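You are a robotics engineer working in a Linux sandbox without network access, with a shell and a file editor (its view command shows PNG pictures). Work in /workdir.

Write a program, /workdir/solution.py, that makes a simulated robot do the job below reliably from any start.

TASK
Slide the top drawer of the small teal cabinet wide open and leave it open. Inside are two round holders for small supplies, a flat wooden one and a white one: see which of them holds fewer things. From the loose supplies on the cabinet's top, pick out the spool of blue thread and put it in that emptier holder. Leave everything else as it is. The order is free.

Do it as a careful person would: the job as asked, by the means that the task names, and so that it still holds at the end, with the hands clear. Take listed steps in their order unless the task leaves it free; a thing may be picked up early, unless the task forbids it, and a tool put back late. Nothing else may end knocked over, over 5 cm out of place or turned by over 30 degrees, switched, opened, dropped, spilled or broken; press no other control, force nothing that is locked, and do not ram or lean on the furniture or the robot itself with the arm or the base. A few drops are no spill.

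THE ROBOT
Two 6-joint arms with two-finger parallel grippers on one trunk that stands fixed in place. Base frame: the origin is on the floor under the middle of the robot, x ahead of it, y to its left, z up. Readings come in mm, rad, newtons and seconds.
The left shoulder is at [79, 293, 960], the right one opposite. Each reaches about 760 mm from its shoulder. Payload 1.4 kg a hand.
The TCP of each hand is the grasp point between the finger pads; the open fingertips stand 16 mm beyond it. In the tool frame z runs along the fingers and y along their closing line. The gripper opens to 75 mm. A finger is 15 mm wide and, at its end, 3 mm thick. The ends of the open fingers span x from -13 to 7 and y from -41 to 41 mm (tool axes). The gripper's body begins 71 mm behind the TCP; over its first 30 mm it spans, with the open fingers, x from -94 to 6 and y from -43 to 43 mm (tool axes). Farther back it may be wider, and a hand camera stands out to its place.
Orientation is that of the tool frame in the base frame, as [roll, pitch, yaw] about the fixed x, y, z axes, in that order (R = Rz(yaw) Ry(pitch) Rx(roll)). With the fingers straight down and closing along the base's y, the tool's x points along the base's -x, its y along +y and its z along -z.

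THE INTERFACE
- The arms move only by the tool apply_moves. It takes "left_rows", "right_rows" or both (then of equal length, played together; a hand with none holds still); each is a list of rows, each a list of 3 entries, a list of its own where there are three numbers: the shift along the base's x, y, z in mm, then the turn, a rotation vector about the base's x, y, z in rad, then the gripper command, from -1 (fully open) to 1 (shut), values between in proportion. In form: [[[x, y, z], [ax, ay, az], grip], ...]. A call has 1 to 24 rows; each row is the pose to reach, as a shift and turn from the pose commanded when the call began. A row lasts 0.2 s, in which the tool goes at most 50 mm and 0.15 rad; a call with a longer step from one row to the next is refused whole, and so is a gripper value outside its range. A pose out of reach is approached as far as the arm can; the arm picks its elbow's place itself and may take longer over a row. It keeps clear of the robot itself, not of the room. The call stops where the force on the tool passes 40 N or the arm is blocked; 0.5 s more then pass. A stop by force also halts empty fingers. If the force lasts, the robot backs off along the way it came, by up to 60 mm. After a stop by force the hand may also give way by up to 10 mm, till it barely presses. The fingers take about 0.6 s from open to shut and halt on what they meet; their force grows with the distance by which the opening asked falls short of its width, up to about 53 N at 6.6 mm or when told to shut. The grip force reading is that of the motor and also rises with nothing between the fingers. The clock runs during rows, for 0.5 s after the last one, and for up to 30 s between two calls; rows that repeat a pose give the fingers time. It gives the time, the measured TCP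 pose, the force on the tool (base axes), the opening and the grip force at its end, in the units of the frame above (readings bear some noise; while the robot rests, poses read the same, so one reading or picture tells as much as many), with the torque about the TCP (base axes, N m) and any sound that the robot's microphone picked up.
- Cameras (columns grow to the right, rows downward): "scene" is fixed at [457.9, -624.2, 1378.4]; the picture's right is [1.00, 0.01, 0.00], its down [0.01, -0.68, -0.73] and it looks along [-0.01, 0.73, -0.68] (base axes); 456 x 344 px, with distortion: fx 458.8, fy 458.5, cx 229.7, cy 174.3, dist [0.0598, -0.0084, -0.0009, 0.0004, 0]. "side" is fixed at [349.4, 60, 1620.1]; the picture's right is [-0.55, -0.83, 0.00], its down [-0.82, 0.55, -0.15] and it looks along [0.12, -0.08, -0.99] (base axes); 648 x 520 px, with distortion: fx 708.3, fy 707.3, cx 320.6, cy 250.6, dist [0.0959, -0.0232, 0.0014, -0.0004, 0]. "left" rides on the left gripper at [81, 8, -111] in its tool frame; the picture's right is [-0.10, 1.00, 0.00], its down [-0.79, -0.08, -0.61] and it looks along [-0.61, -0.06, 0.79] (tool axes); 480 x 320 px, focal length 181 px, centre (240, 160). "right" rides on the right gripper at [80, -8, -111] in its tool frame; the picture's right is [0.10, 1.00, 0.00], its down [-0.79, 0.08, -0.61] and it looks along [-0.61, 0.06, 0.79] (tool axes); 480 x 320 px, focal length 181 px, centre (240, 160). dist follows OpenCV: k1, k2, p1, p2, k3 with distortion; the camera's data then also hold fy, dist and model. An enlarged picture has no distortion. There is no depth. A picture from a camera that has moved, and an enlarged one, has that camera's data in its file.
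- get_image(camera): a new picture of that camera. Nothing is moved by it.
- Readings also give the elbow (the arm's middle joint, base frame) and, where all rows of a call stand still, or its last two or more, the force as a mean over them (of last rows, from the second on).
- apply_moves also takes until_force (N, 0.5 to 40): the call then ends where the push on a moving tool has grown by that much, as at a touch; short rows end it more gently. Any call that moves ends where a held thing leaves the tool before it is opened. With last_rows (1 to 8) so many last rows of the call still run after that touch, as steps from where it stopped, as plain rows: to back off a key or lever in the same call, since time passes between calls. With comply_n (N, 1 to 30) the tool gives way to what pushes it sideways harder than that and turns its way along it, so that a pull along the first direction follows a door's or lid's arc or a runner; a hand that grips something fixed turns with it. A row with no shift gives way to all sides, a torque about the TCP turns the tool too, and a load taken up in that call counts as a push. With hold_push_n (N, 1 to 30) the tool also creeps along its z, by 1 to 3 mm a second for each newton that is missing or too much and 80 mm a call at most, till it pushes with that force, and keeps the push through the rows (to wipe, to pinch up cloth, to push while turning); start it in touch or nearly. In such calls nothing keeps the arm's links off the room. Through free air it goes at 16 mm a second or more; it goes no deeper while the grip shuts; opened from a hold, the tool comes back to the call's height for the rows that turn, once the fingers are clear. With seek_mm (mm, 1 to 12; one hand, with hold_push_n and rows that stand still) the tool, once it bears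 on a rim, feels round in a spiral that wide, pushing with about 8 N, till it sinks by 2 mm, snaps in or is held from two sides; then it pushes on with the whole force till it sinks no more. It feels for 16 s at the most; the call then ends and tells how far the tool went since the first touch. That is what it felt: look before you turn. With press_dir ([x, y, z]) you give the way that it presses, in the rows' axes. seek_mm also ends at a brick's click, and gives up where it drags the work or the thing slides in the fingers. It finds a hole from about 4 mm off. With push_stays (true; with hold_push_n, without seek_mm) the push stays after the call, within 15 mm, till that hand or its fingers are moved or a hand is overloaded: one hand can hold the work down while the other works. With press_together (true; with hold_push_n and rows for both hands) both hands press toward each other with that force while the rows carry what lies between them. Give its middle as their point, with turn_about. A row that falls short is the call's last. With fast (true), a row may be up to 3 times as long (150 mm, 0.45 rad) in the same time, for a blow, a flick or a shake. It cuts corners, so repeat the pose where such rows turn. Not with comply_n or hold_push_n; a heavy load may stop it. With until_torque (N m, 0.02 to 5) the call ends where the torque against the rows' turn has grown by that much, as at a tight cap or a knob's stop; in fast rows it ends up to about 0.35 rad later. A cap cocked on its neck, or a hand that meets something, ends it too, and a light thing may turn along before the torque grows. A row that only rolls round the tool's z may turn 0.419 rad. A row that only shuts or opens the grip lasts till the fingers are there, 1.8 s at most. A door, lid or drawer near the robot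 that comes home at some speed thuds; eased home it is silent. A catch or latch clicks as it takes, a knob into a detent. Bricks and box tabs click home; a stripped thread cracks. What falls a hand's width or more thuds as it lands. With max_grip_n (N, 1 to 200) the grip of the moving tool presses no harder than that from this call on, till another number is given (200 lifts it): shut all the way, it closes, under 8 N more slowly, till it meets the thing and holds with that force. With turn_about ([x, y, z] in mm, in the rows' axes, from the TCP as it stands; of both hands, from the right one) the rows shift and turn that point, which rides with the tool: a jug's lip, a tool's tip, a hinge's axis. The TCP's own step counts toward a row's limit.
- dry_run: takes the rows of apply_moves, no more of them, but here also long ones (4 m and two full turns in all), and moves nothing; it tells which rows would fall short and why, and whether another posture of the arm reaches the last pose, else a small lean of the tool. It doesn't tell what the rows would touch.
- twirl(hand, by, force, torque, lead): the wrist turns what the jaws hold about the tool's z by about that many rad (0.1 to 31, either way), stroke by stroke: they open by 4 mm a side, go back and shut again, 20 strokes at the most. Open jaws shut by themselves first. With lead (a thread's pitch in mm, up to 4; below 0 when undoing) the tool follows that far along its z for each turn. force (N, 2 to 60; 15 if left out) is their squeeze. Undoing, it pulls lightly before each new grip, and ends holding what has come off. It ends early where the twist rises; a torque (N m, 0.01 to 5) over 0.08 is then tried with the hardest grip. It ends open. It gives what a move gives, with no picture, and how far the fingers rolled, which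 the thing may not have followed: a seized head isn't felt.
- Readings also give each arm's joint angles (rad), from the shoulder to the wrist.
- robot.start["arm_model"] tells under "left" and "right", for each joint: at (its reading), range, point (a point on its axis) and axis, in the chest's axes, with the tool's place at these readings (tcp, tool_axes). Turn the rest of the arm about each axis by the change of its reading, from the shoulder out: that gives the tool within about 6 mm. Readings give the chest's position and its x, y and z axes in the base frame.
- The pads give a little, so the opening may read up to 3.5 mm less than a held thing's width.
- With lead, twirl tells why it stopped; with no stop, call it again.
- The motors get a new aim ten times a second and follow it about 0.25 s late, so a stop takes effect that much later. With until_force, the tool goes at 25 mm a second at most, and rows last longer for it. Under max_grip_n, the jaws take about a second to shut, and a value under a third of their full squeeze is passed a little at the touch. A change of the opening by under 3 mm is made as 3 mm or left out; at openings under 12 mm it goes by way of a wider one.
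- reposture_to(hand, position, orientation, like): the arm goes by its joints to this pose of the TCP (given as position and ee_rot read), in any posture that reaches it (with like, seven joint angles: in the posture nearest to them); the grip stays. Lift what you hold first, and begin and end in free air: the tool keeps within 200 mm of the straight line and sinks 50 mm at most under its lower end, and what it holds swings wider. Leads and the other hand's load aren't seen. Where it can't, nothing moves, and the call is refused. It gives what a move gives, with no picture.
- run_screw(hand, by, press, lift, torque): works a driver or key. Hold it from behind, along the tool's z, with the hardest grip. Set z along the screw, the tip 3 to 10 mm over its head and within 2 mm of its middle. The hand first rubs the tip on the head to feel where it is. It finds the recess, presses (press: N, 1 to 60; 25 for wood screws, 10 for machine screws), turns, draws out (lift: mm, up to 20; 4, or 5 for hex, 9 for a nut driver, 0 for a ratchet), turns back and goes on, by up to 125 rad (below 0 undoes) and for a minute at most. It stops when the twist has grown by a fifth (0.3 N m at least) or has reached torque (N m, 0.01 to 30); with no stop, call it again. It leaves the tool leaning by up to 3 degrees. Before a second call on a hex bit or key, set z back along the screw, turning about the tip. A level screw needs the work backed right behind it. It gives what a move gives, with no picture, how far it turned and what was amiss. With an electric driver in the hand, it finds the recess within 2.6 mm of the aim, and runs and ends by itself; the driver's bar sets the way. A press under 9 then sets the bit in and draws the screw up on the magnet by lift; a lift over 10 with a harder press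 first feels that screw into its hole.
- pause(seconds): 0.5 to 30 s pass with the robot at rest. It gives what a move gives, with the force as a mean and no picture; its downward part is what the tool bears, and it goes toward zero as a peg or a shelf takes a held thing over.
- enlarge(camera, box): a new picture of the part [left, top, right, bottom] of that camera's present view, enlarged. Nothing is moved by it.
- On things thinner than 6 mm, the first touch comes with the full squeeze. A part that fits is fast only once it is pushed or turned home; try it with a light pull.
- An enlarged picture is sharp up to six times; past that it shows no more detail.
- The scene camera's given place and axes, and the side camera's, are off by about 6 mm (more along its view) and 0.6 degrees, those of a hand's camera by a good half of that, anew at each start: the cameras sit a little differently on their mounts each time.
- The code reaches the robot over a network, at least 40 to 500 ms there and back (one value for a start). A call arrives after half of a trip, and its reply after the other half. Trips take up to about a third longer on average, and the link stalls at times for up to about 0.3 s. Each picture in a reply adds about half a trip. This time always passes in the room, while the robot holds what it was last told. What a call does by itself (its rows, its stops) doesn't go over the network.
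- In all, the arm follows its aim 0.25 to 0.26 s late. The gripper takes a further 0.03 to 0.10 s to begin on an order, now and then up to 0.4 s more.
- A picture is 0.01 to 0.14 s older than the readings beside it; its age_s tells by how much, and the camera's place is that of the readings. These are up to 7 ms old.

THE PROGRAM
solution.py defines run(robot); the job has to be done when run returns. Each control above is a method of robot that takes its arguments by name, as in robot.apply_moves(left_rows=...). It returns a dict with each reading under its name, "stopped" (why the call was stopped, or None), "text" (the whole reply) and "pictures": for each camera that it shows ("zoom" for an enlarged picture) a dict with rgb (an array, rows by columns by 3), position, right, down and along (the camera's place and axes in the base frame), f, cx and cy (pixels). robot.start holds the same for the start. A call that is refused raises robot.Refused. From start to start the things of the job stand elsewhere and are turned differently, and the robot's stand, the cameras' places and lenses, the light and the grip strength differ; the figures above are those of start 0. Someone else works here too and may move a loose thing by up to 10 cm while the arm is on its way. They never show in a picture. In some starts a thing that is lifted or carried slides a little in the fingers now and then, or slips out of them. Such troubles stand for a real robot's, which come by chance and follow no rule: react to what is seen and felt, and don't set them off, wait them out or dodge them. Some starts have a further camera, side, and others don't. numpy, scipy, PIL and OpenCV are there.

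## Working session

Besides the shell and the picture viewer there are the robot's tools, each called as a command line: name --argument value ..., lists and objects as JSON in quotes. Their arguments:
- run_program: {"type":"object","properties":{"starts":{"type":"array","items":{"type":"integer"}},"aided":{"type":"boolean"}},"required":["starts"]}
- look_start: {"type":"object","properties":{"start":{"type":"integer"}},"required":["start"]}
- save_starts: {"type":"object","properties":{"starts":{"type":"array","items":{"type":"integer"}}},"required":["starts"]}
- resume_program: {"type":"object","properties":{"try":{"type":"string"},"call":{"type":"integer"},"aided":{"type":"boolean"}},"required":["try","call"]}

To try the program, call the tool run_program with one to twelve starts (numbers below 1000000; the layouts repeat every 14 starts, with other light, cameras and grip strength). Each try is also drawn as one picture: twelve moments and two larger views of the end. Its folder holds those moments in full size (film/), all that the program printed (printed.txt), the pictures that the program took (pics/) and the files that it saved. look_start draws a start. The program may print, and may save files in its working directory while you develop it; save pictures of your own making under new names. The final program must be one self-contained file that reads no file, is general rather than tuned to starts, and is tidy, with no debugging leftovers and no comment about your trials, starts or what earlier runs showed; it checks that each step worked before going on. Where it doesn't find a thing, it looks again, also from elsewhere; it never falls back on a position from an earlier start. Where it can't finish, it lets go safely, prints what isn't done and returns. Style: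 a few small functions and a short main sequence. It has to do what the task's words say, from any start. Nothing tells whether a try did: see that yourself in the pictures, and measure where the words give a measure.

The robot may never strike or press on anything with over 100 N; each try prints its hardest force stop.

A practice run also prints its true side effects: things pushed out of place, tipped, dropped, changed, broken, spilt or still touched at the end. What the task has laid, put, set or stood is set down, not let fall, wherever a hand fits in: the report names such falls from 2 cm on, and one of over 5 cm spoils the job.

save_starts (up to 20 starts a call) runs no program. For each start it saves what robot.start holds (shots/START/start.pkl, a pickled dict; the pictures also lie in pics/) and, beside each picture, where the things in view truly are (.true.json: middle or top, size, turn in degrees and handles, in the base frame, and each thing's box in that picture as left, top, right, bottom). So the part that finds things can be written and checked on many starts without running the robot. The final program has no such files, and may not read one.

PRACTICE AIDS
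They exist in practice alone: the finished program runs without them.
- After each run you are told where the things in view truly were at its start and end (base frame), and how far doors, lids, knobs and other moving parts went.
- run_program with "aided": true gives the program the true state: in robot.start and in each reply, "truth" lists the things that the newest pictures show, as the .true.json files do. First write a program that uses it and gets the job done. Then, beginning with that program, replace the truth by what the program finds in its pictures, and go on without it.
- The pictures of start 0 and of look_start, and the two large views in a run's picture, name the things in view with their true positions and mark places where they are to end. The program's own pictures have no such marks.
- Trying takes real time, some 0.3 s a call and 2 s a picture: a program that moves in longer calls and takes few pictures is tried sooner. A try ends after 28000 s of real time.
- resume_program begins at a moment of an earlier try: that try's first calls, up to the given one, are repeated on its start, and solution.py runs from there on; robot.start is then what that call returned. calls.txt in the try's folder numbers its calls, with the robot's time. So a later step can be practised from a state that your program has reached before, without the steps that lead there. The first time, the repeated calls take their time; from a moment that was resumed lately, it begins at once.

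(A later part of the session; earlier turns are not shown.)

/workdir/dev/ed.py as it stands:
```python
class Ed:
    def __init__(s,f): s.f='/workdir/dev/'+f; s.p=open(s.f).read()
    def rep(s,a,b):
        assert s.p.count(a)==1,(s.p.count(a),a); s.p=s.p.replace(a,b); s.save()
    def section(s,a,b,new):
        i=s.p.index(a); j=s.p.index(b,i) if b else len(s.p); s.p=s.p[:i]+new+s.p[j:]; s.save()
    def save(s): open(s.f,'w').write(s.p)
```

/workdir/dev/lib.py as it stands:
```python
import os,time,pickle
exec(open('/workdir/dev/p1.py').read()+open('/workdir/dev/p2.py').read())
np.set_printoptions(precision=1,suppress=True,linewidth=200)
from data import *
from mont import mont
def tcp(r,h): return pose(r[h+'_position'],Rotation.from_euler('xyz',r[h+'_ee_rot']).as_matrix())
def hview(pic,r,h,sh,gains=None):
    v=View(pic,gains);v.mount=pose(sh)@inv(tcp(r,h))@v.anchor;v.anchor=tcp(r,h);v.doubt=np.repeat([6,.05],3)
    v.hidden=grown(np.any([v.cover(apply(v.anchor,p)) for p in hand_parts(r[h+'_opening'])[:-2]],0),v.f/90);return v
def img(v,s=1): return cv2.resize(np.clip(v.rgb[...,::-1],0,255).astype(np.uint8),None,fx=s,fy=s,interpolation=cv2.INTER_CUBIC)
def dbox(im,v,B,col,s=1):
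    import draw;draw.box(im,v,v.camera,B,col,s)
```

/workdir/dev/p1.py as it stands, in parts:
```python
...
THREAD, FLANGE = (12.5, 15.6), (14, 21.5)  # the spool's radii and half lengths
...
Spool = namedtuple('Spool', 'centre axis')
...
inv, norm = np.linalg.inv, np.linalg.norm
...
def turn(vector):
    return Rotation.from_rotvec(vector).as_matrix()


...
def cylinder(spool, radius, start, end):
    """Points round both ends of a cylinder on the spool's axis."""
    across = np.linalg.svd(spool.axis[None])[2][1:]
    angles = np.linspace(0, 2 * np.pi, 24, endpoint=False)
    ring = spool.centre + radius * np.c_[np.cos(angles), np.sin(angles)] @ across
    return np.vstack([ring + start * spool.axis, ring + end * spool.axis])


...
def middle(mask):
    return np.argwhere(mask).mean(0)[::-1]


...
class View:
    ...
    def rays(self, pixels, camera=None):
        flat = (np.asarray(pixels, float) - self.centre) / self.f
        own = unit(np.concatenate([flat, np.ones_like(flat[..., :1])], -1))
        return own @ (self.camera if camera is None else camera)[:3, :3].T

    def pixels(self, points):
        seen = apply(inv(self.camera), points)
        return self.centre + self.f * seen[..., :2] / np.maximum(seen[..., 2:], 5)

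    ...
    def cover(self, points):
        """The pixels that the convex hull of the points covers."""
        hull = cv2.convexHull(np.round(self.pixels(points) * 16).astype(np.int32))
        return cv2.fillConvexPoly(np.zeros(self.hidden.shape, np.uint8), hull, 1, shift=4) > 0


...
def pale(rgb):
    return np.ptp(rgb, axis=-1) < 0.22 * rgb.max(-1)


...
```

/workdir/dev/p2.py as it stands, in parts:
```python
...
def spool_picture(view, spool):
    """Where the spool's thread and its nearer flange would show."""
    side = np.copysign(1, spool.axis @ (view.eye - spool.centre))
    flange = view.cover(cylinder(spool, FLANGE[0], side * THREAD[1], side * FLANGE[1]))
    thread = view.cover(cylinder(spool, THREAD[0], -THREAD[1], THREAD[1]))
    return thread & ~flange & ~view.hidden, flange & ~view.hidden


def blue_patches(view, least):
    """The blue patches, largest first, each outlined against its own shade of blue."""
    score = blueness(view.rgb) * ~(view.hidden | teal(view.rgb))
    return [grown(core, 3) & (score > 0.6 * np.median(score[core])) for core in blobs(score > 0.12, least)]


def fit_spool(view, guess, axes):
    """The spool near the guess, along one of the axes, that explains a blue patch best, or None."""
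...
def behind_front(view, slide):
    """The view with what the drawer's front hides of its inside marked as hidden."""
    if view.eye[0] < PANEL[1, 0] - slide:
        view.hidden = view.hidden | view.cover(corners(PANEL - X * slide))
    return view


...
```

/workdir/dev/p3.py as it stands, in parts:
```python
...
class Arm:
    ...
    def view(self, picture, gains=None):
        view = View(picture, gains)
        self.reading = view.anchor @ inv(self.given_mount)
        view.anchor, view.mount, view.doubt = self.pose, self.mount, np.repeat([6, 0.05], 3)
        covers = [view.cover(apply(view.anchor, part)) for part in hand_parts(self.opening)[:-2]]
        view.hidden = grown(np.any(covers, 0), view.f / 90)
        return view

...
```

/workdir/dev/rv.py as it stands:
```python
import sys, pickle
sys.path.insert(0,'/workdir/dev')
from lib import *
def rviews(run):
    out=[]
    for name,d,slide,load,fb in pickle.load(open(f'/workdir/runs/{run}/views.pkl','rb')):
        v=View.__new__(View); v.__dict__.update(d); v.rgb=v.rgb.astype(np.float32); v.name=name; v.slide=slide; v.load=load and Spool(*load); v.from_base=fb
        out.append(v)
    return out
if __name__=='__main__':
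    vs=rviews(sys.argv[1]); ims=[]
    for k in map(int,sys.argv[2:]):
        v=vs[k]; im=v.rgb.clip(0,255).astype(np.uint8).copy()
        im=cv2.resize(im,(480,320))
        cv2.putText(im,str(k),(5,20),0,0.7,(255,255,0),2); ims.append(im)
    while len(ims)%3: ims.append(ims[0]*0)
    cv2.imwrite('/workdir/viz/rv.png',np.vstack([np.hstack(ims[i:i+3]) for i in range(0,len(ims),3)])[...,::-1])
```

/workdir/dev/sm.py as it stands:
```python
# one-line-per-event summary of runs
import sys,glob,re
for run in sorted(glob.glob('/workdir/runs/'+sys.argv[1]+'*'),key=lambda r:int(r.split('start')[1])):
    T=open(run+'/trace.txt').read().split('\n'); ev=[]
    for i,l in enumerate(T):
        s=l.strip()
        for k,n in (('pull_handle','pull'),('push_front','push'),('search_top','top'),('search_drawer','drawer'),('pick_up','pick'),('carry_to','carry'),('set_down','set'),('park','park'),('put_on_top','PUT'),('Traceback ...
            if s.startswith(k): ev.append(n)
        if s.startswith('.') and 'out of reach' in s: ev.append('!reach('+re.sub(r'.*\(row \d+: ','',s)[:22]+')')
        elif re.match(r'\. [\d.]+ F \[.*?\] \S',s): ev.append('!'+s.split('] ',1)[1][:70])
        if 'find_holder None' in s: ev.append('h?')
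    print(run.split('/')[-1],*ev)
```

run_program --starts '[42,43,45,47,49,50]' --aided true

```text
start 42: the program ran to its end; ended at 146 s after 110 calls; force stops 0; side effects: none; picture: runs/018_start42/film.png
truly, at the start (base frame, mm): top stationery cabinet drawer middle [678.0, -40.0, 537.0], slid to 0.0 (shut 0.0, open 315.0); thread spool middle [619.0, 67.0, 641.0], turned -17.0 degrees; embossing folder lid middle [412.0, -375.0, 810.0], turned to -0.0 degrees (shut 0.0, open 78.0); press bed middle [416.0, -375.0, 804.0], slid to 0.0 (shut 0.0, open 165.0); steel roller middle [500.0, -375.0, 829.0], turned to 0.0 degrees (shut 0.0, open 360.0); crank embossing press middle [500.0, -375.0, 822.0], turned -90.0 degrees; cream note paper middle [255.0, -400.0, 760.0], its own corners [[201.0, -330.0, 760.0], [201.0, -470.0, 760.0], [309.0, -470.0, 760.0], [309.0, -330.0, 760.0]], 100% lying open; press crank middle [500.0, -477.0, 891.0], turned to 0.0 degrees (shut 0.0, open 360.0); eraser middle [620.0, -39.0, 626.0], turned -90.0 degrees; glue stick middle [700.0, -49.0, 668.0], turned -90.0 degrees; pink washi tape roll middle [710.0, 61.0, 627.0], turned -90.0 degrees
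truly, at the end (base frame, mm): top stationery cabinet drawer middle [372.0, -40.0, 537.0], slid to 306.0 (shut 0.0, open 315.0); thread spool middle [375.0, 45.0, 540.0], turned 96.0 degrees; button dish middle [445.0, -52.0, 526.0], turned 176.0 degrees; embossing folder lid middle [412.0, -375.0, 810.0], turned to -0.0 degrees (shut 0.0, open 78.0); press bed middle [416.0, -375.0, 804.0], slid to 0.0 (shut 0.0, open 165.0); cream note paper middle [255.0, -400.0, 760.0], its own corners [[201.0, -330.0, 760.0], [201.0, -470.0, 760.0], [309.0, -470.0, 760.0], [309.0, -330.0, 760.0]], 100% lying open; steel roller middle [500.0, -375.0, 829.0], turned to 0.0 degrees (shut 0.0, open 360.0); crank embossing press middle [500.0, -375.0, 822.0], turned -90.0 degrees; press crank middle [500.0, -477.0, 891.0], turned to 0.0 degrees (shut 0.0, open 360.0)
truly, parts that move: top stationery cabinet drawer slides from 0 (shut) to 315 (open) mm: 0 at the start, 0 to 306 on the way, 306 at the end; embossing folder lid turns from 0 (shut) to 78 (open) degrees: -0 at the start, -0 to -0 on the way, -0 at the end; press bed slides from 0 (shut) to 165 (open) mm: 0 at the start, 0 to 0 on the way, 0 at the end; steel roller turns from 0 (shut) to 360 (open) degrees: 0 at the start, 0 to 0 on the way, 0 at the end; press crank turns from 0 (shut) to 360 (open) degrees: 0 at the start, 0 to 0 on the way, 0 at the end; second stationery cabinet drawer slides from 0 (shut) to 315 (open) mm: 0 at the start, 0 to 0 on the way, 0 at the end; third stationery cabinet drawer slides from 0 (shut) to 315 (open) mm: 0 at the start, 0 to 0 on the way, 0 at the end; fourth stationery cabinet drawer slides from 0 (shut) to 315 (open) mm: 0 at the start, 0 to 0 on the way, 0 at the end
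The wooden holder has 3 things, the white one 0.
INJECT drawer [-17.   38.  701.8]
Not done: the spool is out of reach, or there is no room to take it.

start 43: the program ran to its end; ended at 327 s after 273 calls; force stops 0; side effects: none; picture: runs/018_start43/film.png
truly, at the start (base frame, mm): top stationery cabinet drawer middle [678.0, 10.0, 537.0], slid to 0.0 (shut 0.0, open 315.0); thread spool middle [584.0, 105.0, 641.0], turned 113.0 degrees; embossing folder lid middle [412.0, -325.0, 810.0], turned to -0.0 degrees (shut 0.0, open 78.0); press bed middle [416.0, -325.0, 804.0], slid to 0.0 (shut 0.0, open 165.0); steel roller middle [500.0, -325.0, 829.0], turned to 0.0 degrees (shut 0.0, open 360.0); crank embossing press middle [500.0, -325.0, 822.0], turned -90.0 degrees; cream note paper middle [255.0, -350.0, 760.0], its own corners [[201.0, -280.0, 760.0], [201.0, -420.0, 760.0], [309.0, -420.0, 760.0], [309.0, -280.0, 760.0]], 100% lying open; press crank middle [500.0, -427.0, 891.0], turned to 0.0 degrees (shut 0.0, open 360.0); eraser middle [620.0, -93.0, 626.0], turned -90.0 degrees; glue stick middle [700.0, -103.0, 668.0], turned -90.0 degrees
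truly, at the end (base frame, mm): top stationery cabinet drawer middle [376.0, 10.0, 537.0], slid to 301.6 (shut 0.0, open 315.0); thread spool middle [600.0, 93.0, 634.0], turned 80.0 degrees; button dish middle [339.0, -35.0, 526.0], turned -90.0 degrees; embossing folder lid middle [412.0, -325.0, 810.0], turned to -0.0 degrees (shut 0.0, open 78.0); press bed middle [416.0, -325.0, 804.0], slid to 0.0 (shut 0.0, open 165.0); cream note paper middle [255.0, -350.0, 760.0], its own corners [[201.0, -280.0, 760.0], [201.0, -420.0, 760.0], [309.0, -420.0, 760.0], [309.0, -280.0, 760.0]], 100% lying open; steel roller middle [500.0, -325.0, 829.0], turned to 0.0 degrees (shut 0.0, open 360.0); crank embossing press middle [500.0, -325.0, 822.0], turned -90.0 degrees; punch lever middle [585.0, -580.0, 833.0], turned to -0.0 degrees (shut 0.0, open 15.0); punch catch drawer middle [549.0, -580.0, 767.0], slid to 0.0 (shut 0.0, open 100.0)
truly, parts that move: top stationery cabinet drawer slides from 0 (shut) to 315 (open) mm: 0 at the start, 0 to 301.6 on the way, 301.6 at the end; embossing folder lid turns from 0 (shut) to 78 (open) degrees: -0 at the start, -0 to -0 on the way, -0 at the end; press bed slides from 0 (shut) to 165 (open) mm: 0 at the start, 0 to 0 on the way, 0 at the end; steel roller turns from 0 (shut) to 360 (open) degrees: 0 at the start, 0 to 0 on the way, 0 at the end; press crank turns from 0 (shut) to 360 (open) degrees: 0 at the start, 0 to 0 on the way, 0 at the end; punch lever turns from 0 (shut) to 15 (open) degrees: -0 at the start, -0 to -0 on the way, -0 at the end; punch catch drawer slides from 0 (shut) to 100 (open) mm: 0 at the start, 0 to 0 on the way, 0 at the end; second stationery cabinet drawer slides from 0 (shut) to 315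 (open) mm: 0 at the start, 0 to 0 on the way, 0 at the end
The wooden holder has 3 things, the white one 0.
INJECT lift [ 99.1  66.6 677. ]
Not done: the spool could not be brought into the holder.

start 45: the program ran to its end; ended at 203 s after 177 calls; force stops 0; side effects: none; picture: runs/018_start45/film.png
truly, at the start (base frame, mm): top stationery cabinet drawer middle [628.0, 10.0, 537.0], slid to 0.0 (shut 0.0, open 315.0); thread spool middle [538.0, 102.0, 641.0], turned -141.0 degrees; embossing folder lid middle [362.0, -325.0, 810.0], turned to -0.0 degrees (shut 0.0, open 78.0); press bed middle [366.0, -325.0, 804.0], slid to 0.0 (shut 0.0, open 165.0); steel roller middle [450.0, -325.0, 829.0], turned to 0.0 degrees (shut 0.0, open 360.0); crank embossing press middle [450.0, -325.0, 822.0], turned -90.0 degrees; cream note paper middle [205.0, -350.0, 760.0], its own corners [[151.0, -280.0, 760.0], [151.0, -420.0, 760.0], [259.0, -420.0, 760.0], [259.0, -280.0, 760.0]], 100% lying open; eraser middle [612.0, -50.0, 626.0], turned -90.0 degrees; pink washi tape roll middle [702.0, 50.0, 627.0], turned -90.0 degrees; glue stick middle [692.0, -60.0, 668.0], turned -90.0 degrees
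truly, at the end (base frame, mm): top stationery cabinet drawer middle [321.0, 10.0, 537.0], slid to 306.2 (shut 0.0, open 315.0); thread spool middle [284.0, -33.0, 545.0], turned -125.0 degrees; button dish middle [285.0, -35.0, 526.0], turned -90.0 degrees; embossing folder lid middle [362.0, -325.0, 810.0], turned to -0.0 degrees (shut 0.0, open 78.0); press bed middle [366.0, -325.0, 804.0], slid to 0.0 (shut 0.0, open 165.0); steel roller middle [450.0, -325.0, 829.0], turned to 0.0 degrees (shut 0.0, open 360.0); press crank middle [450.0, -427.0, 891.0], turned to 0.0 degrees (shut 0.0, open 360.0); crank embossing press middle [450.0, -325.0, 822.0], turned -90.0 degrees; cream note paper middle [205.0, -350.0, 760.0], its own corners [[151.0, -280.0, 760.0], [151.0, -420.0, 760.0], [259.0, -420.0, 760.0], [259.0, -280.0, 760.0]], 100% lying open; punch lever middle [535.0, -580.0, 833.0], turned to -0.0 degrees (shut 0.0, open 15.0); punch catch drawer middle [499.0, -580.0, 767.0], slid to 0.0 (shut 0.0, open 100.0); lever circle punch middle [525.0, -580.0, 794.0], turned -90.0 degrees
truly, parts that move: top stationery cabinet drawer slides from 0 (shut) to 315 (open) mm: 0 at the start, 0 to 306.2 on the way, 306.2 at the end; embossing folder lid turns from 0 (shut) to 78 (open) degrees: -0 at the start, -0 to -0 on the way, -0 at the end; press bed slides from 0 (shut) to 165 (open) mm: 0 at the start, 0 to 0 on the way, 0 at the end; steel roller turns from 0 (shut) to 360 (open) degrees: 0 at the start, 0 to 0 on the way, 0 at the end; second stationery cabinet drawer slides from 0 (shut) to 315 (open) mm: 0 at the start, 0 to 0 on the way, 0 at the end; third stationery cabinet drawer slides from 0 (shut) to 315 (open) mm: 0 at the start, 0 to 0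 on the way, 0 at the end; fourth stationery cabinet drawer slides from 0 (shut) to 315 (open) mm: 0 at the start, 0 to 0 on the way, 0 at the end; fifth stationery cabinet drawer slides from 0 (shut) to 315 (open) mm: 0 at the start, 0 to 0 on the way, 0 at the end
The wooden holder has 3 things, the white one 0.
INJECT floor [-103.5   41.5  544.5]
Done: the drawer is open by 310 mm and the spool is in the white holder.

start 47: the program ran to its end; ended at 128 s after 77 calls; force stops 0; side effects: thread spool was dropped, not set down; picture: runs/018_start47/film.png
truly, at the start (base frame, mm): top stationery cabinet drawer middle [628.0, -40.0, 537.0], slid to 0.0 (shut 0.0, open 315.0); thread spool middle [548.0, -16.0, 641.0], turned 17.0 degrees; embossing folder lid middle [362.0, -375.0, 810.0], turned to -0.0 degrees (shut 0.0, open 78.0); press bed middle [366.0, -375.0, 804.0], slid to 0.0 (shut 0.0, open 165.0); steel roller middle [450.0, -375.0, 829.0], turned to 0.0 degrees (shut 0.0, open 360.0); crank embossing press middle [450.0, -375.0, 822.0], turned -90.0 degrees; cream note paper middle [205.0, -400.0, 760.0], its own corners [[151.0, -330.0, 760.0], [151.0, -470.0, 760.0], [259.0, -470.0, 760.0], [259.0, -330.0, 760.0]], 100% lying open; eraser middle [624.0, -100.0, 626.0], turned -90.0 degrees; glue stick middle [704.0, -110.0, 668.0], turned -90.0 degrees
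truly, at the end (base frame, mm): top stationery cabinet drawer middle [322.0, -40.0, 537.0], slid to 305.8 (shut 0.0, open 315.0); thread spool middle [337.0, -39.0, 530.0], turned 41.0 degrees; button dish middle [285.0, -85.0, 526.0], turned -90.0 degrees; embossing folder lid middle [362.0, -375.0, 810.0], turned to -0.0 degrees (shut 0.0, open 78.0); press bed middle [366.0, -375.0, 804.0], slid to 0.0 (shut 0.0, open 165.0); steel roller middle [450.0, -375.0, 829.0], turned to 0.0 degrees (shut 0.0, open 360.0); cream note paper middle [205.0, -400.0, 760.0], its own corners [[151.0, -330.0, 760.0], [151.0, -470.0, 760.0], [259.0, -470.0, 760.0], [259.0, -330.0, 760.0]], 100% lying open; crank embossing press middle [450.0, -375.0, 822.0], turned -90.0 degrees; press crank middle [450.0, -477.0, 891.0], turned to 0.0 degrees (shut 0.0, open 360.0); punch lever middle [535.0, -630.0, 833.0], turned to -0.0 degrees (shut 0.0, open 15.0); punch catch drawer middle [499.0, -630.0, 767.0], slid to 0.0 (shut 0.0, open 100.0)
truly, parts that move: top stationery cabinet drawer slides from 0 (shut) to 315 (open) mm: 0 at the start, 0 to 305.8 on the way, 305.8 at the end; embossing folder lid turns from 0 (shut) to 78 (open) degrees: -0 at the start, -0 to -0 on the way, -0 at the end; press bed slides from 0 (shut) to 165 (open) mm: 0 at the start, 0 to 0 on the way, 0 at the end; steel roller turns from 0 (shut) to 360 (open) degrees: 0 at the start, 0 to 0 on the way, 0 at the end; second stationery cabinet drawer slides from 0 (shut) to 315 (open) mm: 0 at the start, 0 to 0 on the way, 0 at the end; third stationery cabinet drawer slides from 0 (shut) to 315 (open) mm: 0 at the start, 0 to 0 on the way, 0 at the end; fourth stationery cabinet drawer slides from 0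 (shut) to 315 (open) mm: 0 at the start, 0 to 0 on the way, 0 at the end; fifth stationery cabinet drawer slides from 0 (shut) to 315 (open) mm: 0 at the start, 0 to 0 on the way, 0 at the end
The wooden holder has 3 things, the white one 0.
INJECT drawer [-52.9  39.9 693.9]
Not done: the spool is out of reach, or there is no room to take it.

start 49: the program ran to its end; ended at 160 s after 129 calls; force stops 0; side effects: thread spool was dropped, not set down; picture: runs/018_start49/film.png
truly, at the start (base frame, mm): top stationery cabinet drawer middle [522.0, -507.0, 537.0], slid to 0.0 (shut 0.0, open 315.0); thread spool middle [597.0, -409.0, 641.0], turned -146.0 degrees; press crank middle [87.0, -690.0, 891.0], turned to 0.0 degrees (shut 0.0, open 360.0); crank embossing press middle [159.0, -619.0, 822.0], turned -135.0 degrees; embossing folder lid middle [97.0, -557.0, 810.0], turned to -0.0 degrees (shut 0.0, open 78.0); press bed middle [100.0, -559.0, 804.0], slid to 0.0 (shut 0.0, open 165.0); lever circle punch middle [32.0, -852.0, 794.0], turned -135.0 degrees; blue washi tape roll middle [255.0, -891.0, 779.0], turned -135.0 degrees; wooden tape spindle middle [255.0, -891.0, 810.0], turned -135.0 degrees; cream note paper middle [-32.0, -463.0, 760.0], its own corners [[-21.0, -375.0, 760.0], [-120.0, -474.0, 760.0], [-43.0, -551.0, 760.0], [56.0, -452.0, 760.0]], 100% lying open; grey lamp button middle [251.0, -1001.0, 782.0], slid to -0.0 (shut 0.0, open 2.0)
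truly, at the end (base frame, mm): top stationery cabinet drawer middle [304.0, -290.0, 537.0], slid to 307.5 (shut 0.0, open 315.0); thread spool middle [478.0, -343.0, 530.0], turned -134.0 degrees; button dish middle [355.0, -362.0, 526.0], turned 48.0 degrees; embossing folder lid middle [97.0, -557.0, 810.0], turned to -0.0 degrees (shut 0.0, open 78.0); press bed middle [100.0, -559.0, 804.0], slid to 0.0 (shut 0.0, open 165.0); crank embossing press middle [159.0, -619.0, 822.0], turned -135.0 degrees; cream note paper middle [-32.0, -463.0, 760.0], its own corners [[-21.0, -375.0, 760.0], [-120.0, -474.0, 760.0], [-43.0, -551.0, 760.0], [56.0, -452.0, 760.0]], 100% lying open; button middle [304.0, -237.0, 543.0], turned -135.0 degrees; button middle [338.0, -225.0, 543.0], turned -135.0 degrees; button middle [314.0, -205.0, 543.0], turned -135.0 degrees; lid middle [316.0, -225.0, 528.0], turned -135.0 degrees
truly, parts that move: top stationery cabinet drawer slides from 0 (shut) to 315 (open) mm: 0 at the start, 0 to 307.5 on the way, 307.5 at the end; press crank turns from 0 (shut) to 360 (open) degrees: 0 at the start, 0 to 0 on the way, 0 at the end; embossing folder lid turns from 0 (shut) to 78 (open) degrees: -0 at the start, -0 to -0 on the way, -0 at the end; press bed slides from 0 (shut) to 165 (open) mm: 0 at the start, 0 to 0 on the way, 0 at the end; grey lamp button slides from 0 (shut) to 2 (open) mm: -0 at the start, -0 to -0 on the way, -0 at the end; second stationery cabinet drawer slides from 0 (shut) to 315 (open) mm: 0 at the start, 0 to 0 on the way, 0 at the end; third stationery cabinet drawer slides from 0 (shut) to 315 (open) mm: 0 at the start, 0 to 0 on the way, 0 at the end; fourth stationery cabinet drawer slides from 0 (shut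) to 315 (open) mm: 0 at the start, 0 to 0 on the way, 0 at the end
The wooden holder has 3 things, the white one 0.
INJECT drawer [-21.3  33.4 692.7]
Not done: the spool is out of reach, or there is no room to take it.

start 50: the program ran to its end; ended at 96 s after 74 calls; force stops 0; side effects: none; picture: runs/018_start50/film.png
truly, at the start (base frame, mm): top stationery cabinet drawer middle [678.0, -40.0, 537.0], slid to 0.0 (shut 0.0, open 315.0); thread spool middle [572.0, -28.0, 641.0], turned 85.0 degrees; embossing folder lid middle [412.0, -375.0, 810.0], turned to -0.0 degrees (shut 0.0, open 78.0); press bed middle [416.0, -375.0, 804.0], slid to 0.0 (shut 0.0, open 165.0); steel roller middle [500.0, -375.0, 829.0], turned to 0.0 degrees (shut 0.0, open 360.0); cream note paper middle [255.0, -400.0, 760.0], its own corners [[201.0, -330.0, 760.0], [201.0, -470.0, 760.0], [309.0, -470.0, 760.0], [309.0, -330.0, 760.0]], 100% lying open; crank embossing press middle [500.0, -375.0, 822.0], turned -90.0 degrees; press crank middle [500.0, -477.0, 891.0], turned to 0.0 degrees (shut 0.0, open 360.0)
truly, at the end (base frame, mm): top stationery cabinet drawer middle [370.0, -40.0, 537.0], slid to 307.6 (shut 0.0, open 315.0); thread spool middle [335.0, -101.0, 538.0], turned 98.0 degrees; button dish middle [333.0, -85.0, 526.0], turned -90.0 degrees; embossing folder lid middle [412.0, -375.0, 810.0], turned to -0.0 degrees (shut 0.0, open 78.0); press bed middle [416.0, -375.0, 804.0], slid to 0.0 (shut 0.0, open 165.0); cream note paper middle [255.0, -400.0, 760.0], its own corners [[201.0, -330.0, 760.0], [201.0, -470.0, 760.0], [309.0, -470.0, 760.0], [309.0, -330.0, 760.0]], 100% lying open; steel roller middle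 [500.0, -375.0, 829.0], turned to 0.0 degrees (shut 0.0, open 360.0); crank embossing press middle [500.0, -375.0, 822.0], turned -90.0 degrees; press crank middle [500.0, -477.0, 891.0], turned to 0.0 degrees (shut 0.0, open 360.0)
truly, parts that move: top stationery cabinet drawer slides from 0 (shut) to 315 (open) mm: 0 at the start, 0 to 307.6 on the way, 307.6 at the end; embossing folder lid turns from 0 (shut) to 78 (open) degrees: -0 at the start, -0 to -0 on the way, -0 at the end; press bed slides from 0 (shut) to 165 (open) mm: 0 at the start, 0 to 0 on the way, 0 at the end; steel roller turns from 0 (shut) to 360 (open) degrees: 0 at the start, 0 to 0 on the way, 0 at the end; press crank turns from 0 (shut) to 360 (open) degrees: 0 at the start, 0 to 0 on the way, 0 at the end; second stationery cabinet drawer slides from 0 (shut) to 315 (open) mm: 0 at the start, 0 to 0 on the way, 0 at the end; third stationery cabinet drawer slides from 0 (shut) to 315 (open) mm: 0 at the start, 0 to 0 on the way, 0 at the end; fourth stationery cabinet drawer slides from 0 (shut) to 315 (open) mm: 0 at the start, 0 to 0 on the way, 0 at the end
The wooden holder has 3 things, the white one 0.
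INJECT dish [-172.1  -41.   665. ]
Done: the drawer is open by 308 mm and the spool is in the white holder.
```

```bash
cd /workdir; python3 dev/sm.py 018; for r in 42 47 49; do echo == $r; awk '/INJECT/{f=1} f' runs/018_start$r/trace.txt | grep -v "^ *\.\|move\|True at\|fit_views\|look View" | sed -e 's/  */ /g' -e 's/\. /./g' | cut -c1-200 | awk '/search_drawer/{f=1} f' | head -30; done
```

```text
018_start42 park pull push top park top pick top pick carry top drawer park
018_start43 park pull push top pick top pick carry top pick top pick top pick top pick top pick top pick top pick top pick park
018_start45 park pull push top pick top pick carry top drawer pick top drawer pick carry set top park
018_start47 park pull push top pick carry top park
018_start49 park pull push top pick top pick carry top pick top pick top park
018_start50 park pull push top pick carry top park
== 42
 search_drawer Cell 
 survey_drawer Cell [[-110,15,760],10,90] 
 T spool [-151.2 82.8 540.] 48 n dish [-80.7 -13.9 526.] 0 306.0
 => find_holder Holder[white, [-83.1 -13.539.], 51] 
 => find_holder Holder[wooden, [-195.1 53.539.], 40] 
 => View 
 spot_spool left View 
 => zoom View #45
 => fit_spool Spool[[-151.2 81.7 467.8], [1.0.0.]] 
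 => zoom View #46
 => fit_spool None 
 survey_drawer Cell [[-30,35,700],20,90] 
 T spool [-151.2 82.8 540.] 48 n dish [-80.7 -13.9 526.] 0 306.0
 => find_holder Holder[white, [-79.1 -9.539.], 51] 
 => find_holder Holder[wooden, [-192.1 56.539.], 41] 
 => View 
 spot_spool left View 
 => zoom View #48
 => fit_spool Spool[[-150.84.8 520.8], [1.0.0.]] 
 => Spool[[-147.7 85.7 528.1], [1.0.0.]] 
 => Spool[[-147.7 85.7 528.1], [1.0.0.]] 
 plan_grasp left Spool[[-147.7 85.7 528.1], [1.0.0.]] 
 => [None,None] 
 park left 
== 47
== 49
```

```bash
cd /workdir; awk '/INJECT/{f=1} f' runs/018_start43/trace.txt | grep -v "^ *\.\|move\|True at\|fit_views\|look View" | sed -e 's/  */ /g' -e 's/\. /./g' | cut -c1-200 | head -60
```

```text
 INJECT lift
 carry_to_holder Cell white [0 0 0] 
 plan_release left [-181.-41.523.] 
 => <[-181.8 -40.9 550.8] z[ 57.0.-82.]> 
 => False 
 search_top Cell 
 T spool [ 66.6 80.4 634.] 90 n dish [-186.9 -38.8 526.] 0 301.6
 spot_spool left View 
 => zoom View #34
 => fit_spool Spool[[ 65.9 76.637.5], [-1.0.2 0.]] 
 => Spool[[ 67.3 75.8 634.5], [-1.0.2 0.]] 
 T spool [ 66.6 80.4 634.] 90 n dish [-186.9 -38.8 526.] 0 301.6
 spot_spool left View 
 => zoom View #36
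 => fit_spool Spool[[ 67.72.9 635.], [-1.0.2 0.]] 
 => Spool[[ 67.7 72.8 634.1], [-1.0.2 0.]] 
 T spool [ 66.6 80.4 634.] 90 301.6
 spot_spool left View 
 => zoom View #38
 => fit_spool Spool[[ 68.9 73.7 635.6], [-1.0.2 0.]] 
 => Spool[[ 70.9 74.5 634.4], [-1.0.2 0.]] 
 => clutter_boxes [[161, -25, 620, 222, 18, 638], [83, -136, 620, 117, -72, 638], [164, -136, 620, 222, -102, 638], [164, -124, 620, 183, -102, 720], [86, -136, 620, 117, -123, 720]] 
 => Spool[[ 70.9 74.5 634.4], [-1.0.2 0.]] 
 plan_grasp left Spool[[ 70.9 74.5 634.4], [-1.0.2 0.]] 
 => [<[ 69.1 74.8 646.7] z[ 34.-6.-94.]>,50] 
 pick_up left Spool[[ 70.9 74.5 634.4], [-1.0.2 0.]] <[ 69.1 74.8 646.7] z[ 34.-6.-94.]> 
 T spool [ 66.6 80.4 634.] 90 301.6
 spot_spool left View 
 => zoom View #40
 => fit_spool Spool[[ 70.73.6 634.9], [-1.0.2 0.]] 
 => Spool[[ 70.5 73.5 634.2], [-1.0.2 0.]] 
 T spool [ 66.6 80.4 634.] 90 301.6
 spot_spool left View 
 => zoom View #42
 => fit_spool Spool[[ 70.3 73.5 635.], [-1.0.2 0.]] 
 => Spool[[ 70.9 73.4 634.4], [-1.0.2 0.]] 
 => set_fingers None at <[ 68.1 76.1 642.3] z[ 33.-5.-94.]> open 16.0
 let_go left 
 => set_fingers None at <[ 65.3 76.1 638.6] z[ 32.-5.-95.]> open 48.0
 => False 
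 search_top Cell 
 T spool [ 65.5 84.4 634.] 90 n dish [-186.9 -38.8 526.] 0 301.6
 spot_spool left View 
 => zoom View #44
 => fit_spool Spool[[ 64.5 79.1 637.3], [-1.0.2 0.]] 
 => Spool[[ 65.8 78.9 634.5], [-1.0.2 0.]] 
 T spool [ 65.5 84.4 634.] 90 n dish [-186.9 -38.8 526.] 0 301.6
 spot_spool left View 
 => zoom View #46
 => fit_spool Spool[[ 66.77.6 635.1], [-1.0.2 0.]] 
 => Spool[[ 66.8 77.5 634.1], [-1.0.2 0.]] 
 T spool [ 65.5 84.4 634.] 90 301.6
 spot_spool left View 
 => zoom View #48
 => fit_spool Spool[[ 72.8 79.3 632.8], [-1.0.2 0.]] 
 => Spool[[ 71.2 78.6 633.7], [-1.0.2 0.]] 
 => clutter_boxes [[161, -25, 620, 222, 18, 638], [80, -136, 620, 120, -72, 638], [164, -136, 620, 219, -102, 638], [242, -136, 620, 273, -111, 638], [86, -136, 620, 117, -123, 720], [164, -121, 620, 
 => Spool[[ 71.2 78.6 633.7], [-1.0.2 0.]] 
 plan_grasp left Spool[[ 71.2 78.6 633.7], [-1.0.2 0.]] 
 => [<[ 69.3 78.9 646.] z[ 34.-6.-94.]>,50] 
```

```bash
cd /workdir; for r in 47 49; do echo == $r; awk '/INJECT/{f=1} f' runs/018_start$r/trace.txt | grep -v "^ *\.\|move\|True at\|fit_views\|look View" | sed -e 's/  */ /g' -e 's/\. /./g' | cut -c1-200 | grep -v "spot_spool\|clutter" | head -48; done; awk '/INJECT/{f=1} f' runs/018_start43/trace.txt | awk '/pick_up/{f=1} f' | sed -e 's/  */ /g' -e 's/\. /./g' | cut -c1-200 | sed -n 18,36p
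```

```text
== 47
 INJECT drawer
 carry_to_holder Cell white [0 0 0] 
 plan_release right [-187.4 -44.523.] 
 => <[-190.4 -44.1 547.9] z[ 33.0.-94.]> 
 => False 
 search_top Cell 
 T spool [-138.6 -1.5 530.] 90 n dish [-190.3 -47.8 526.] 0 305.8
 => zoom View #20
 => fit_spool Spool[[-137.1 0.9 523.7], [-0.6 0.8 0.]] 
 => Spool[[-136.-0.3 528.6], [-0.6 0.8 0.]] 
 T spool [-138.6 -1.5 530.] 90 n dish [-190.3 -47.8 526.] 0 305.8
 => zoom View #22
 => fit_spool Spool[[-134.1 5.3 513.], [-0.6 0.8 0.]] 
 => Spool[[-135.5 1.528.1], [-0.6 0.8 0.]] 
 T spool [-138.6 -1.5 530.] 90 n dish [-190.3 -47.8 526.] 0 305.8
 => Spool[[-135.5 1.528.1], [-0.6 0.8 0.]] 
 plan_grasp right Spool[[-135.5 1.528.1], [-0.6 0.8 0.]] 
 => [None,None] 
 park right 
== 49
 INJECT drawer
 carry_to_holder Cell white [0 0 0] 
 plan_release right [-63.3 -17.523.] 
 => <[-62.6 -16.8 549.9] z[ 34.0.-94.]> 
 => False 
 search_top Cell 
 T spool [ 8.7 85.6 530.] 90 n dish [-65.2 -14.6 526.] 0 307.5
 => zoom View #35
 => fit_spool Spool[[ -7.8 41.2 619.6], [-0.2 1.0.]] 
 => zoom View #36
 => fit_spool Spool[[ -8.4 39.8 622.5], [-0.2 1.0.]] 
 T spool [ 8.7 85.6 530.] 90 n dish [-65.2 -14.6 526.] 0 307.5
 => zoom View #38
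 => fit_spool Spool[[-32.9 37.5 629.7], [-0.2 1.0.]] 
 => zoom View #39
 => fit_spool None 
 => zoom View #40
 => fit_spool Spool[[-30.40.1 623.8], [-0.2 1.0.]] 
 T spool [ 8.7 85.6 530.] 90 n dish [-65.2 -14.6 526.] 0 307.5
 => zoom View #42
 => fit_spool Spool[[-26.81.2 566.9], [1.0.2 0.]] 
 => Spool[[ 1.86.9 534.1], [1.0.2 0.]] 
 => Spool[[ 1.86.9 534.1], [1.0.2 0.]] 
 plan_grasp right Spool[[ 1.86.9 534.1], [1.0.2 0.]] 
 => [<[ -0.7 86.6 546.1] z[ 49.9.-87.]>,50] 
 pick_up right Spool[[ 1.86.9 534.1], [1.0.2 0.]] <[ -0.7 86.6 546.1] z[ 49.9.-87.]> 
 T spool [ 8.7 85.6 530.] 90 n dish [-65.2 -14.6 526.] 0 307.5
 => zoom View #44
 => fit_spool None 
 => False 
 search_top Cell 
 T spool [ 8.7 85.6 530.] 90 n dish [-65.2 -14.6 526.] 0 307.5
 => zoom View #46
 => fit_spool Spool[[ -6.7 40.8 621.1], [-0.2 1.0.]] 
 => zoom View #47
 => fit_spool Spool[[ -7.40.2 622.3], [-0.2 1.0.]] 
 => zoom View #48
 => fit_spool None 
 T spool [ 8.7 85.6 530.] 90 n dish [-65.2 -14.6 526.] 0 307.5
 => zoom View #50
 => fit_spool Spool[[-32.38.630.8], [-0.2 1.0.]] 
 => zoom View #51
 => fit_spool None 
 => zoom View #52
 => fit_spool Spool[[-31.4 38.5 629.4], [-0.2 1.0.]] 
 T spool [ 8.7 85.6 530.] 90 n dish [-65.2 -14.6 526.] 0 307.5
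 => zoom View #54
 => fit_spool Spool[[-25.6 81.3 566.1], [1.0.2 0.]] 
 T spool [ 66.6 80.4 634.] 90 301.6
 => fit_views fit 0.46 slide 306 
 => look View err [ 3.7 2.3 -4.8 1.2 2.6 -1.3] pose <[ 56.5 75.2 678.2] z[ 34.-6.-94.]> #41
 spot_spool left View 
 => zoom View #42
 => fit_spool Spool[[ 70.3 73.5 635.], [-1.0.2 0.]] 
 => Spool[[ 70.9 73.4 634.4], [-1.0.2 0.]] 
 move left <[ 69.1 73.7 646.7] z[ 34.-6.-94.]> 60 
 .119.9 F [-11.2, 4.0, 3.2] 
 => True at <[ 64.9 74.4 644.5] z[ 33.-5.-94.]> open 50.0
 move left <[ 69.1 73.7 646.7] z[ 34.-6.-94.]> 60 
 .120.9 F [-10.2, 3.2, 2.9] 
 => True at <[ 73.2 74.651.2] z[ 35.-6.-94.]> open 50.0
 move left <[ 69.1 73.7 646.7] z[ 34.-6.-94.]> 60 
 .122.1 F [7.6, -2.9, -2.4] 
 => True at <[ 70.5 74.2 644.9] z[ 34.-6.-94.]> open 50.0
 .126.3 F [-0.5, -1.4, 1.5] 
 => set_fingers None at <[ 68.1 76.1 642.3] z[ 33.-5.-94.]> open 16.0
 let_go left 
```

```bash
cd /workdir; python3 - <<'E'
import sys; sys.path.insert(0,'/workdir/dev')
from rv import *
ims=[]
for run,ks in (('018_start43',(41,42,44)),('018_start47',(19,20,22)),('018_start49',(34,35,42)),('018_start42',(44,45,48))):
    vs=rviews(run); row=[]
    for k in ks:
        im=cv2.resize(img(vs[k]),(480,320)); cv2.putText(im,f'{run[-2:]}:{k}',(5,20),0,0.7,(0,255,255),2); row.append(im)
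    ims.append(np.hstack(row))
cv2.imwrite('viz/rv.png',np.vstack(ims))
E
grep -n "set_fingers" runs/018_start43/trace.txt | cut -c1-120
```

```text
38:   => set_fingers None at <[ -2.6  12.7 553.8] z[ 41. -15. -90.]> open 12.0
47:   => set_fingers None at <[-227.3   13.6  549.8] z[ 23.  -9. -97.]> open 34.5
248:   => set_fingers None at <[109.   62.9 648.7] z[ 57.   0. -82.]> open 25.8
332:   => set_fingers None at <[ 68.1  76.1 642.3] z[ 33.  -5. -94.]> open 16.0
335:     => set_fingers None at <[ 65.3  76.1 638.6] z[ 32.  -5. -95.]> open 48.0
424:   => set_fingers None at <[ 69.   77.9 648.9] z[ 34.  -6. -94.]> open 15.8
427:     => set_fingers None at <[ 66.2  78.6 643.9] z[ 33.  -6. -94.]> open 47.8
513:   => set_fingers None at <[ 76.5  78.1 646.4] z[ 42.  -7. -91.]> open 15.8
516:     => set_fingers None at <[ 75.8  77.6 646.2] z[ 42.  -7. -91.]> open 47.8
587:   => set_fingers None at <[ 74.2  80.1 642.8] z[ 40.  -7. -91.]> open 16.0
590:     => set_fingers None at <[ 76.2  79.  644. ] z[ 41.  -7. -91.]> open 48.0
661:   => set_fingers None at <[ 77.5  81.5 646.1] z[ 42.  -7. -91.]> open 15.8
664:     => set_fingers None at <[ 77.4  81.6 646. ] z[ 42.  -7. -91.]> open 47.8
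735:   => set_fingers None at <[ 75.2  84.5 641.8] z[ 41.  -7. -91.]> open 16.0
738:     => set_fingers None at <[ 75.3  84.4 642. ] z[ 41.  -7. -91.]> open 48.0
812:   => set_fingers None at <[ 73.9  81.7 644. ] z[ 40.  -6. -91.]> open 15.8
815:     => set_fingers None at <[ 72.7  82.1 644. ] z[ 40.  -6. -91.]> open 47.8
886:   => set_fingers None at <[ 76.4  82.8 644.7] z[ 41.  -7. -91.]> open 15.8
889:     => set_fingers None at <[ 76.1  83.6 644.7] z[ 41.  -7. -91.]> open 47.8
```

View /workdir/viz/rv.png

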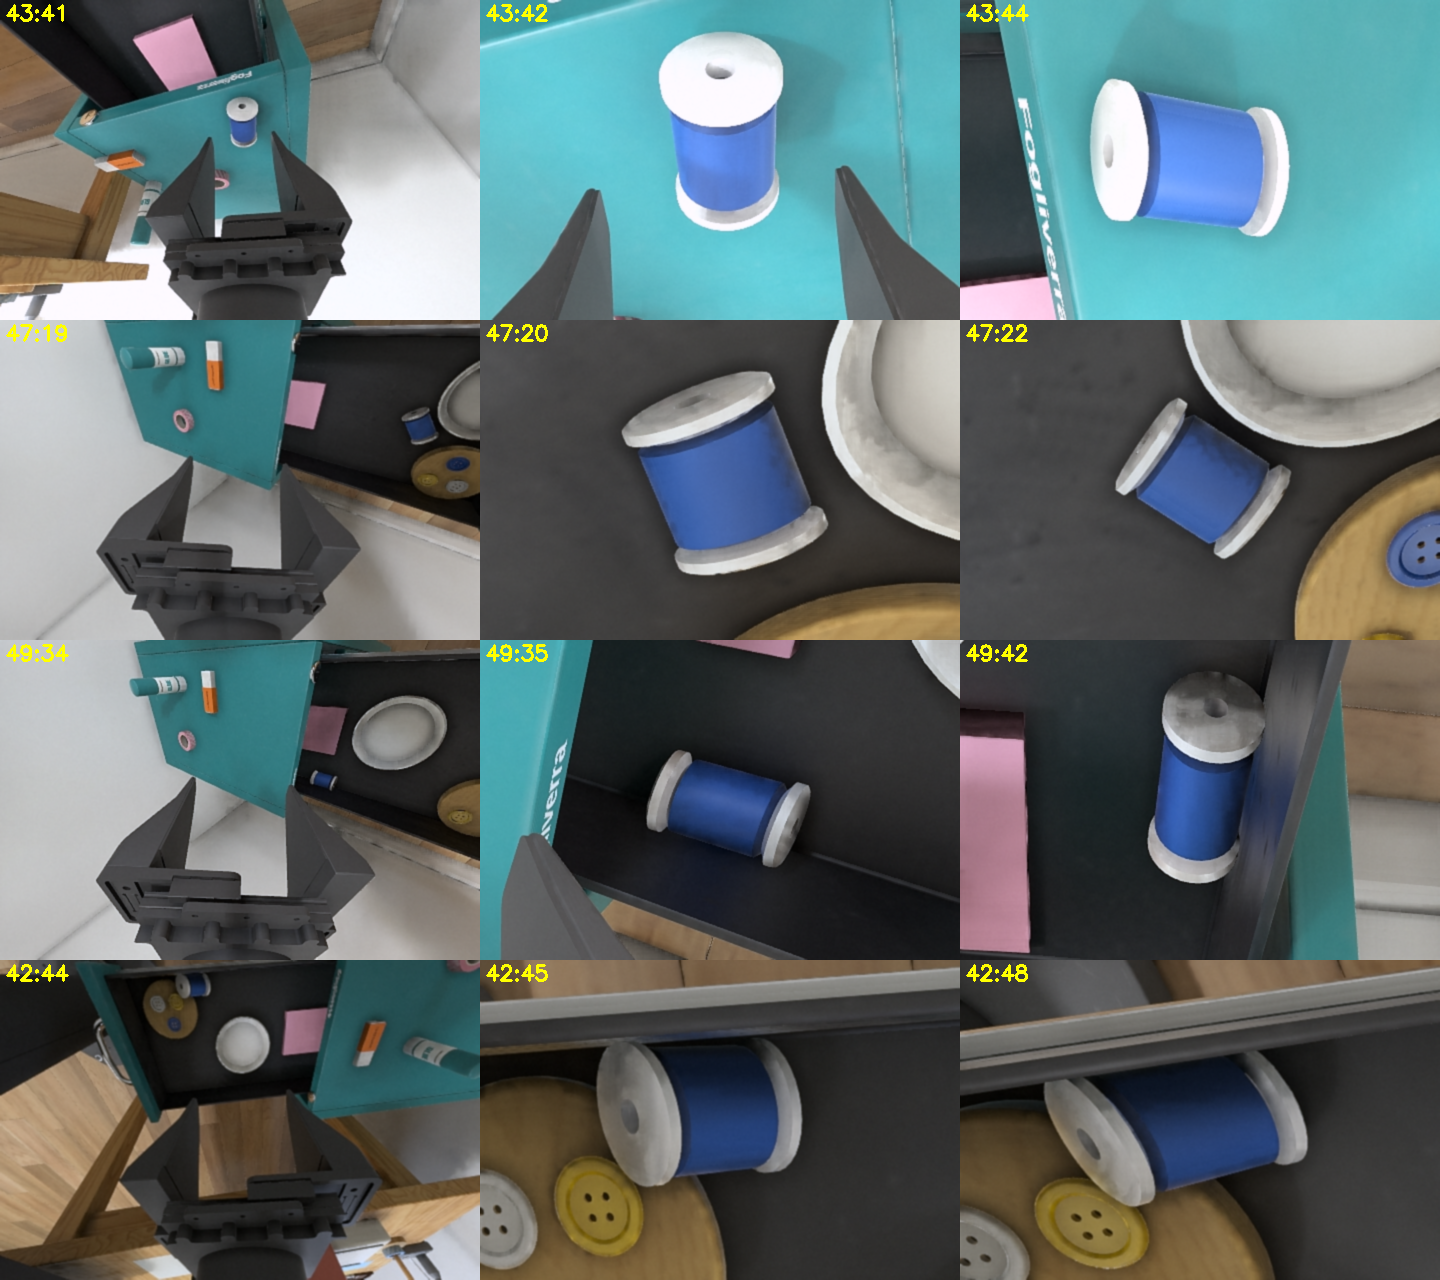

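```bash
cd /workdir/dev; python3 - <<'E'
from ed import Ed
e=Ed('p2.py')
e.section('def spool_picture','def blue_patches','''def spool_picture(view, spool):
    """Where the spool's thread, its nearer flange and its farther flange would show."""
    side = np.copysign(1, spool.axis @ (view.eye - spool.centre))
    near, far = (view.cover(cylinder(spool, FLANGE[0], end * THREAD[1], end * FLANGE[1])) for end in (side, -side))
    thread = view.cover(cylinder(spool, THREAD[0], -THREAD[1], THREAD[1]))
    return [part & ~view.hidden for part in (thread & ~near, near, far & ~thread)]


''')
e.section('def fit_spool','def behind_front','''def fit_spool(view, guess, axes):
    """The spool near the guess, along one of the axes, that explains a blue patch best, or None."""
    fits = []
    for patch, axis in itertools.product(blue_patches(view, 150)[:2], axes):
        aim, scale = middle(patch), 1
        for _ in range(4):
            spool = Spool(view.eye + scale * norm(guess - view.eye) * view.rays(aim), axis)
            thread, near, far = spool_picture(view, spool)
            if not thread.any():
                break
            aim = aim + middle(patch) - middle(thread)
            scale *= np.sqrt(thread.sum() / patch.sum())
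        match = (thread & patch).sum() / (thread | patch).sum()
        if match > 0.6 and pale(view.rgb[near]).sum() > 0.6 * near.sum():
            whiteness = np.mean(np.log(view.rgb[near | far].min(-1) + 10))
            fits.append((match + 0.3 * whiteness - 0.3 * abs(np.log(scale)), spool))
    return max(fits, key=lambda fit: fit[0])[1] if fits else None


''')
E
cat > t25.py <<'E'
from rv import *
import sys,glob,re
axes=[Z]+[turn(Z*a)@X for a in np.arange(0,np.pi,np.pi/18)]
for run in sys.argv[1:]:
    vs=rviews(run); T=None; out=[]; seen=set()
    for l in open(f'/workdir/runs/{run}/trace.txt'):
        m=re.search(r'T  spool \[(.*?)\] (\d+)',l)
        if m: T=(np.array(re.findall(r'-?\d+\.?\d*',m.group(1)),float),int(m.group(2)))
        m=re.search(r'zoom View  #(\d+)',l)
        if m and T:
            k=int(m.group(1)); v=vs[k]
            if v.load or norm(v.pixels(T[0])-np.array(v.hidden.shape[::-1])/2)>90: continue
            key=(tuple((T[0]/8).round()),tuple((v.eye/30).round()))
            if key in seen: continue
            seen.add(key)
            if T[0][2]<600: behind_front(v,v.slide)
            s=fit_spool(v,T[0],axes)
            out.append(f'{k}:{T[1]} '+('none' if s is None else f"{'Z' if s.axis[2] else round(np.degrees(np.arctan2(s.axis[1],s.axis[0])))} {(s.centre-T[0]).round().astype(int)}"))
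    print(run,' | '.join(out))
E
python3 t25.py 018_start42 018_start43 018_start45 018_start47 018_start49 018_start50
```

```text
018_start42 13:0 Z [6 6 1] | 16:0 Z [10  9 -5] | 18:0 Z [12  3  0] | 20:0 Z [ 3 -1 -1] | 22:0 Z [ 6  1 -1] | 24:0 Z [8 3 2] | 26:0 Z [5 0 3] | 28:0 Z [2 2 1] | 31:0 Z [ 9 -1 -4] | 33:0 Z [11  3  1] | 35:0 Z [2 0 3] | 37:0 Z [ 5 -1  1] | 45:48 0 [  0  -1 -72] | 48:48 0 [  1   2 -19]
018_start43 12:0 Z [ 3 -6  2] | 15:0 Z [ 7 -7 -1] | 17:0 Z [ 6 -6  3] | 19:0 Z [ 7 -7  0] | 21:0 Z [14 -8 -3] | 23:0 Z [ 4 -6  3] | 26:0 Z [ 8 -8 -2] | 28:0 Z [ 7 -6  2] | 30:0 Z [ 7 -7  2] | 32:0 Z [ 7 -7  2] | 34:90 170 [-1 -4  3] | 36:90 170 [ 0 -7  2] | 38:90 170 [ 2 -7  2] | 40:90 170 [ 3 -7  1] | 42:90 170 [ 4 -7  1] | 44:90 170 [-1 -5  3] | 46:90 170 [ 1 -7  0] | 48:90 170 [ 7 -5 -1] | 50:90 170 [ 4 -7  0] | 52:90 170 [ 4 -7  0] | 54:90 170 [-1 -5  4] | 56:90 170 [ 1 -6  1] | 58:90 170 [ 8 -4 -2] | 60:90 170 [ 4 -6  0] | 62:90 170 [ 5 -6  0] | 64:90 170 [-1 -5  3] | 66:90 170 [ 1 -7  1] | 68:90 170 [ 9 -5 -2] | 70:90 170 [ 4 -7  0] | 72:90 170 [ 5 -7  0] | 80:90 170 [ 4 -7  0]
018_start45 12:0 Z [ 5 -3  2] | 15:0 Z [ 6 -3  0] | 17:0 Z [ 5 -2  3] | 19:0 Z [ 5 -2  1] | 21:0 Z [ 5 -4  2] | 23:0 Z [ 5 -4  1] | 26:0 Z [ 8 -5 -2] | 28:0 Z [ 6 -3  2] | 30:0 Z [ 5 -3  2] | 32:0 Z [ 6 -3  2] | 34:0 90 [ -240  -230 -1498] | 42:0 Z [ 2 -3 -8] | 45:0 Z [10 -3 -8] | 48:0 Z [10 -3 -7] | 61:0 Z [ 10  -1 -10] | 64:0 Z [10 -1 -7] | 70:0 Z [ -6 -21 -50] | 76:0 Z [  0 -15 -35]
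018_start47 10:0 Z [ 6  3 -1] | 12:0 Z [ 8  5 -3] | 14:0 Z [9 1 2] | 16:0 Z [6 2 2] | 18:0 Z [6 2 2] | 20:90 130 [ 2  2 -6] | 22:90 130 [  4   7 -17]
018_start49 13:0 Z [ 4  5 -1] | 16:0 Z [ 7  6 -4] | 18:0 Z [6 2 0] | 20:0 Z [2 1 2] | 22:0 Z [2 0 3] | 24:0 Z [ 3  4 -2] | 27:0 Z [ 5  3 -3] | 29:0 Z [4 1 0] | 31:0 Z [2 0 2] | 33:0 Z [2 0 3] | 35:90 100 [-16 -44  89] | 38:90 120 [-38 -41  92] | 42:90 130 [1 6 3] | 44:90 none | 50:90 110 [-39 -44  97]
018_start50 13:0 Z [3 3 4] | 15:0 Z [ 8  4 -2] | 17:0 Z [5 3 2] | 19:0 Z [4 3 3] | 21:0 Z [4 3 3]
```

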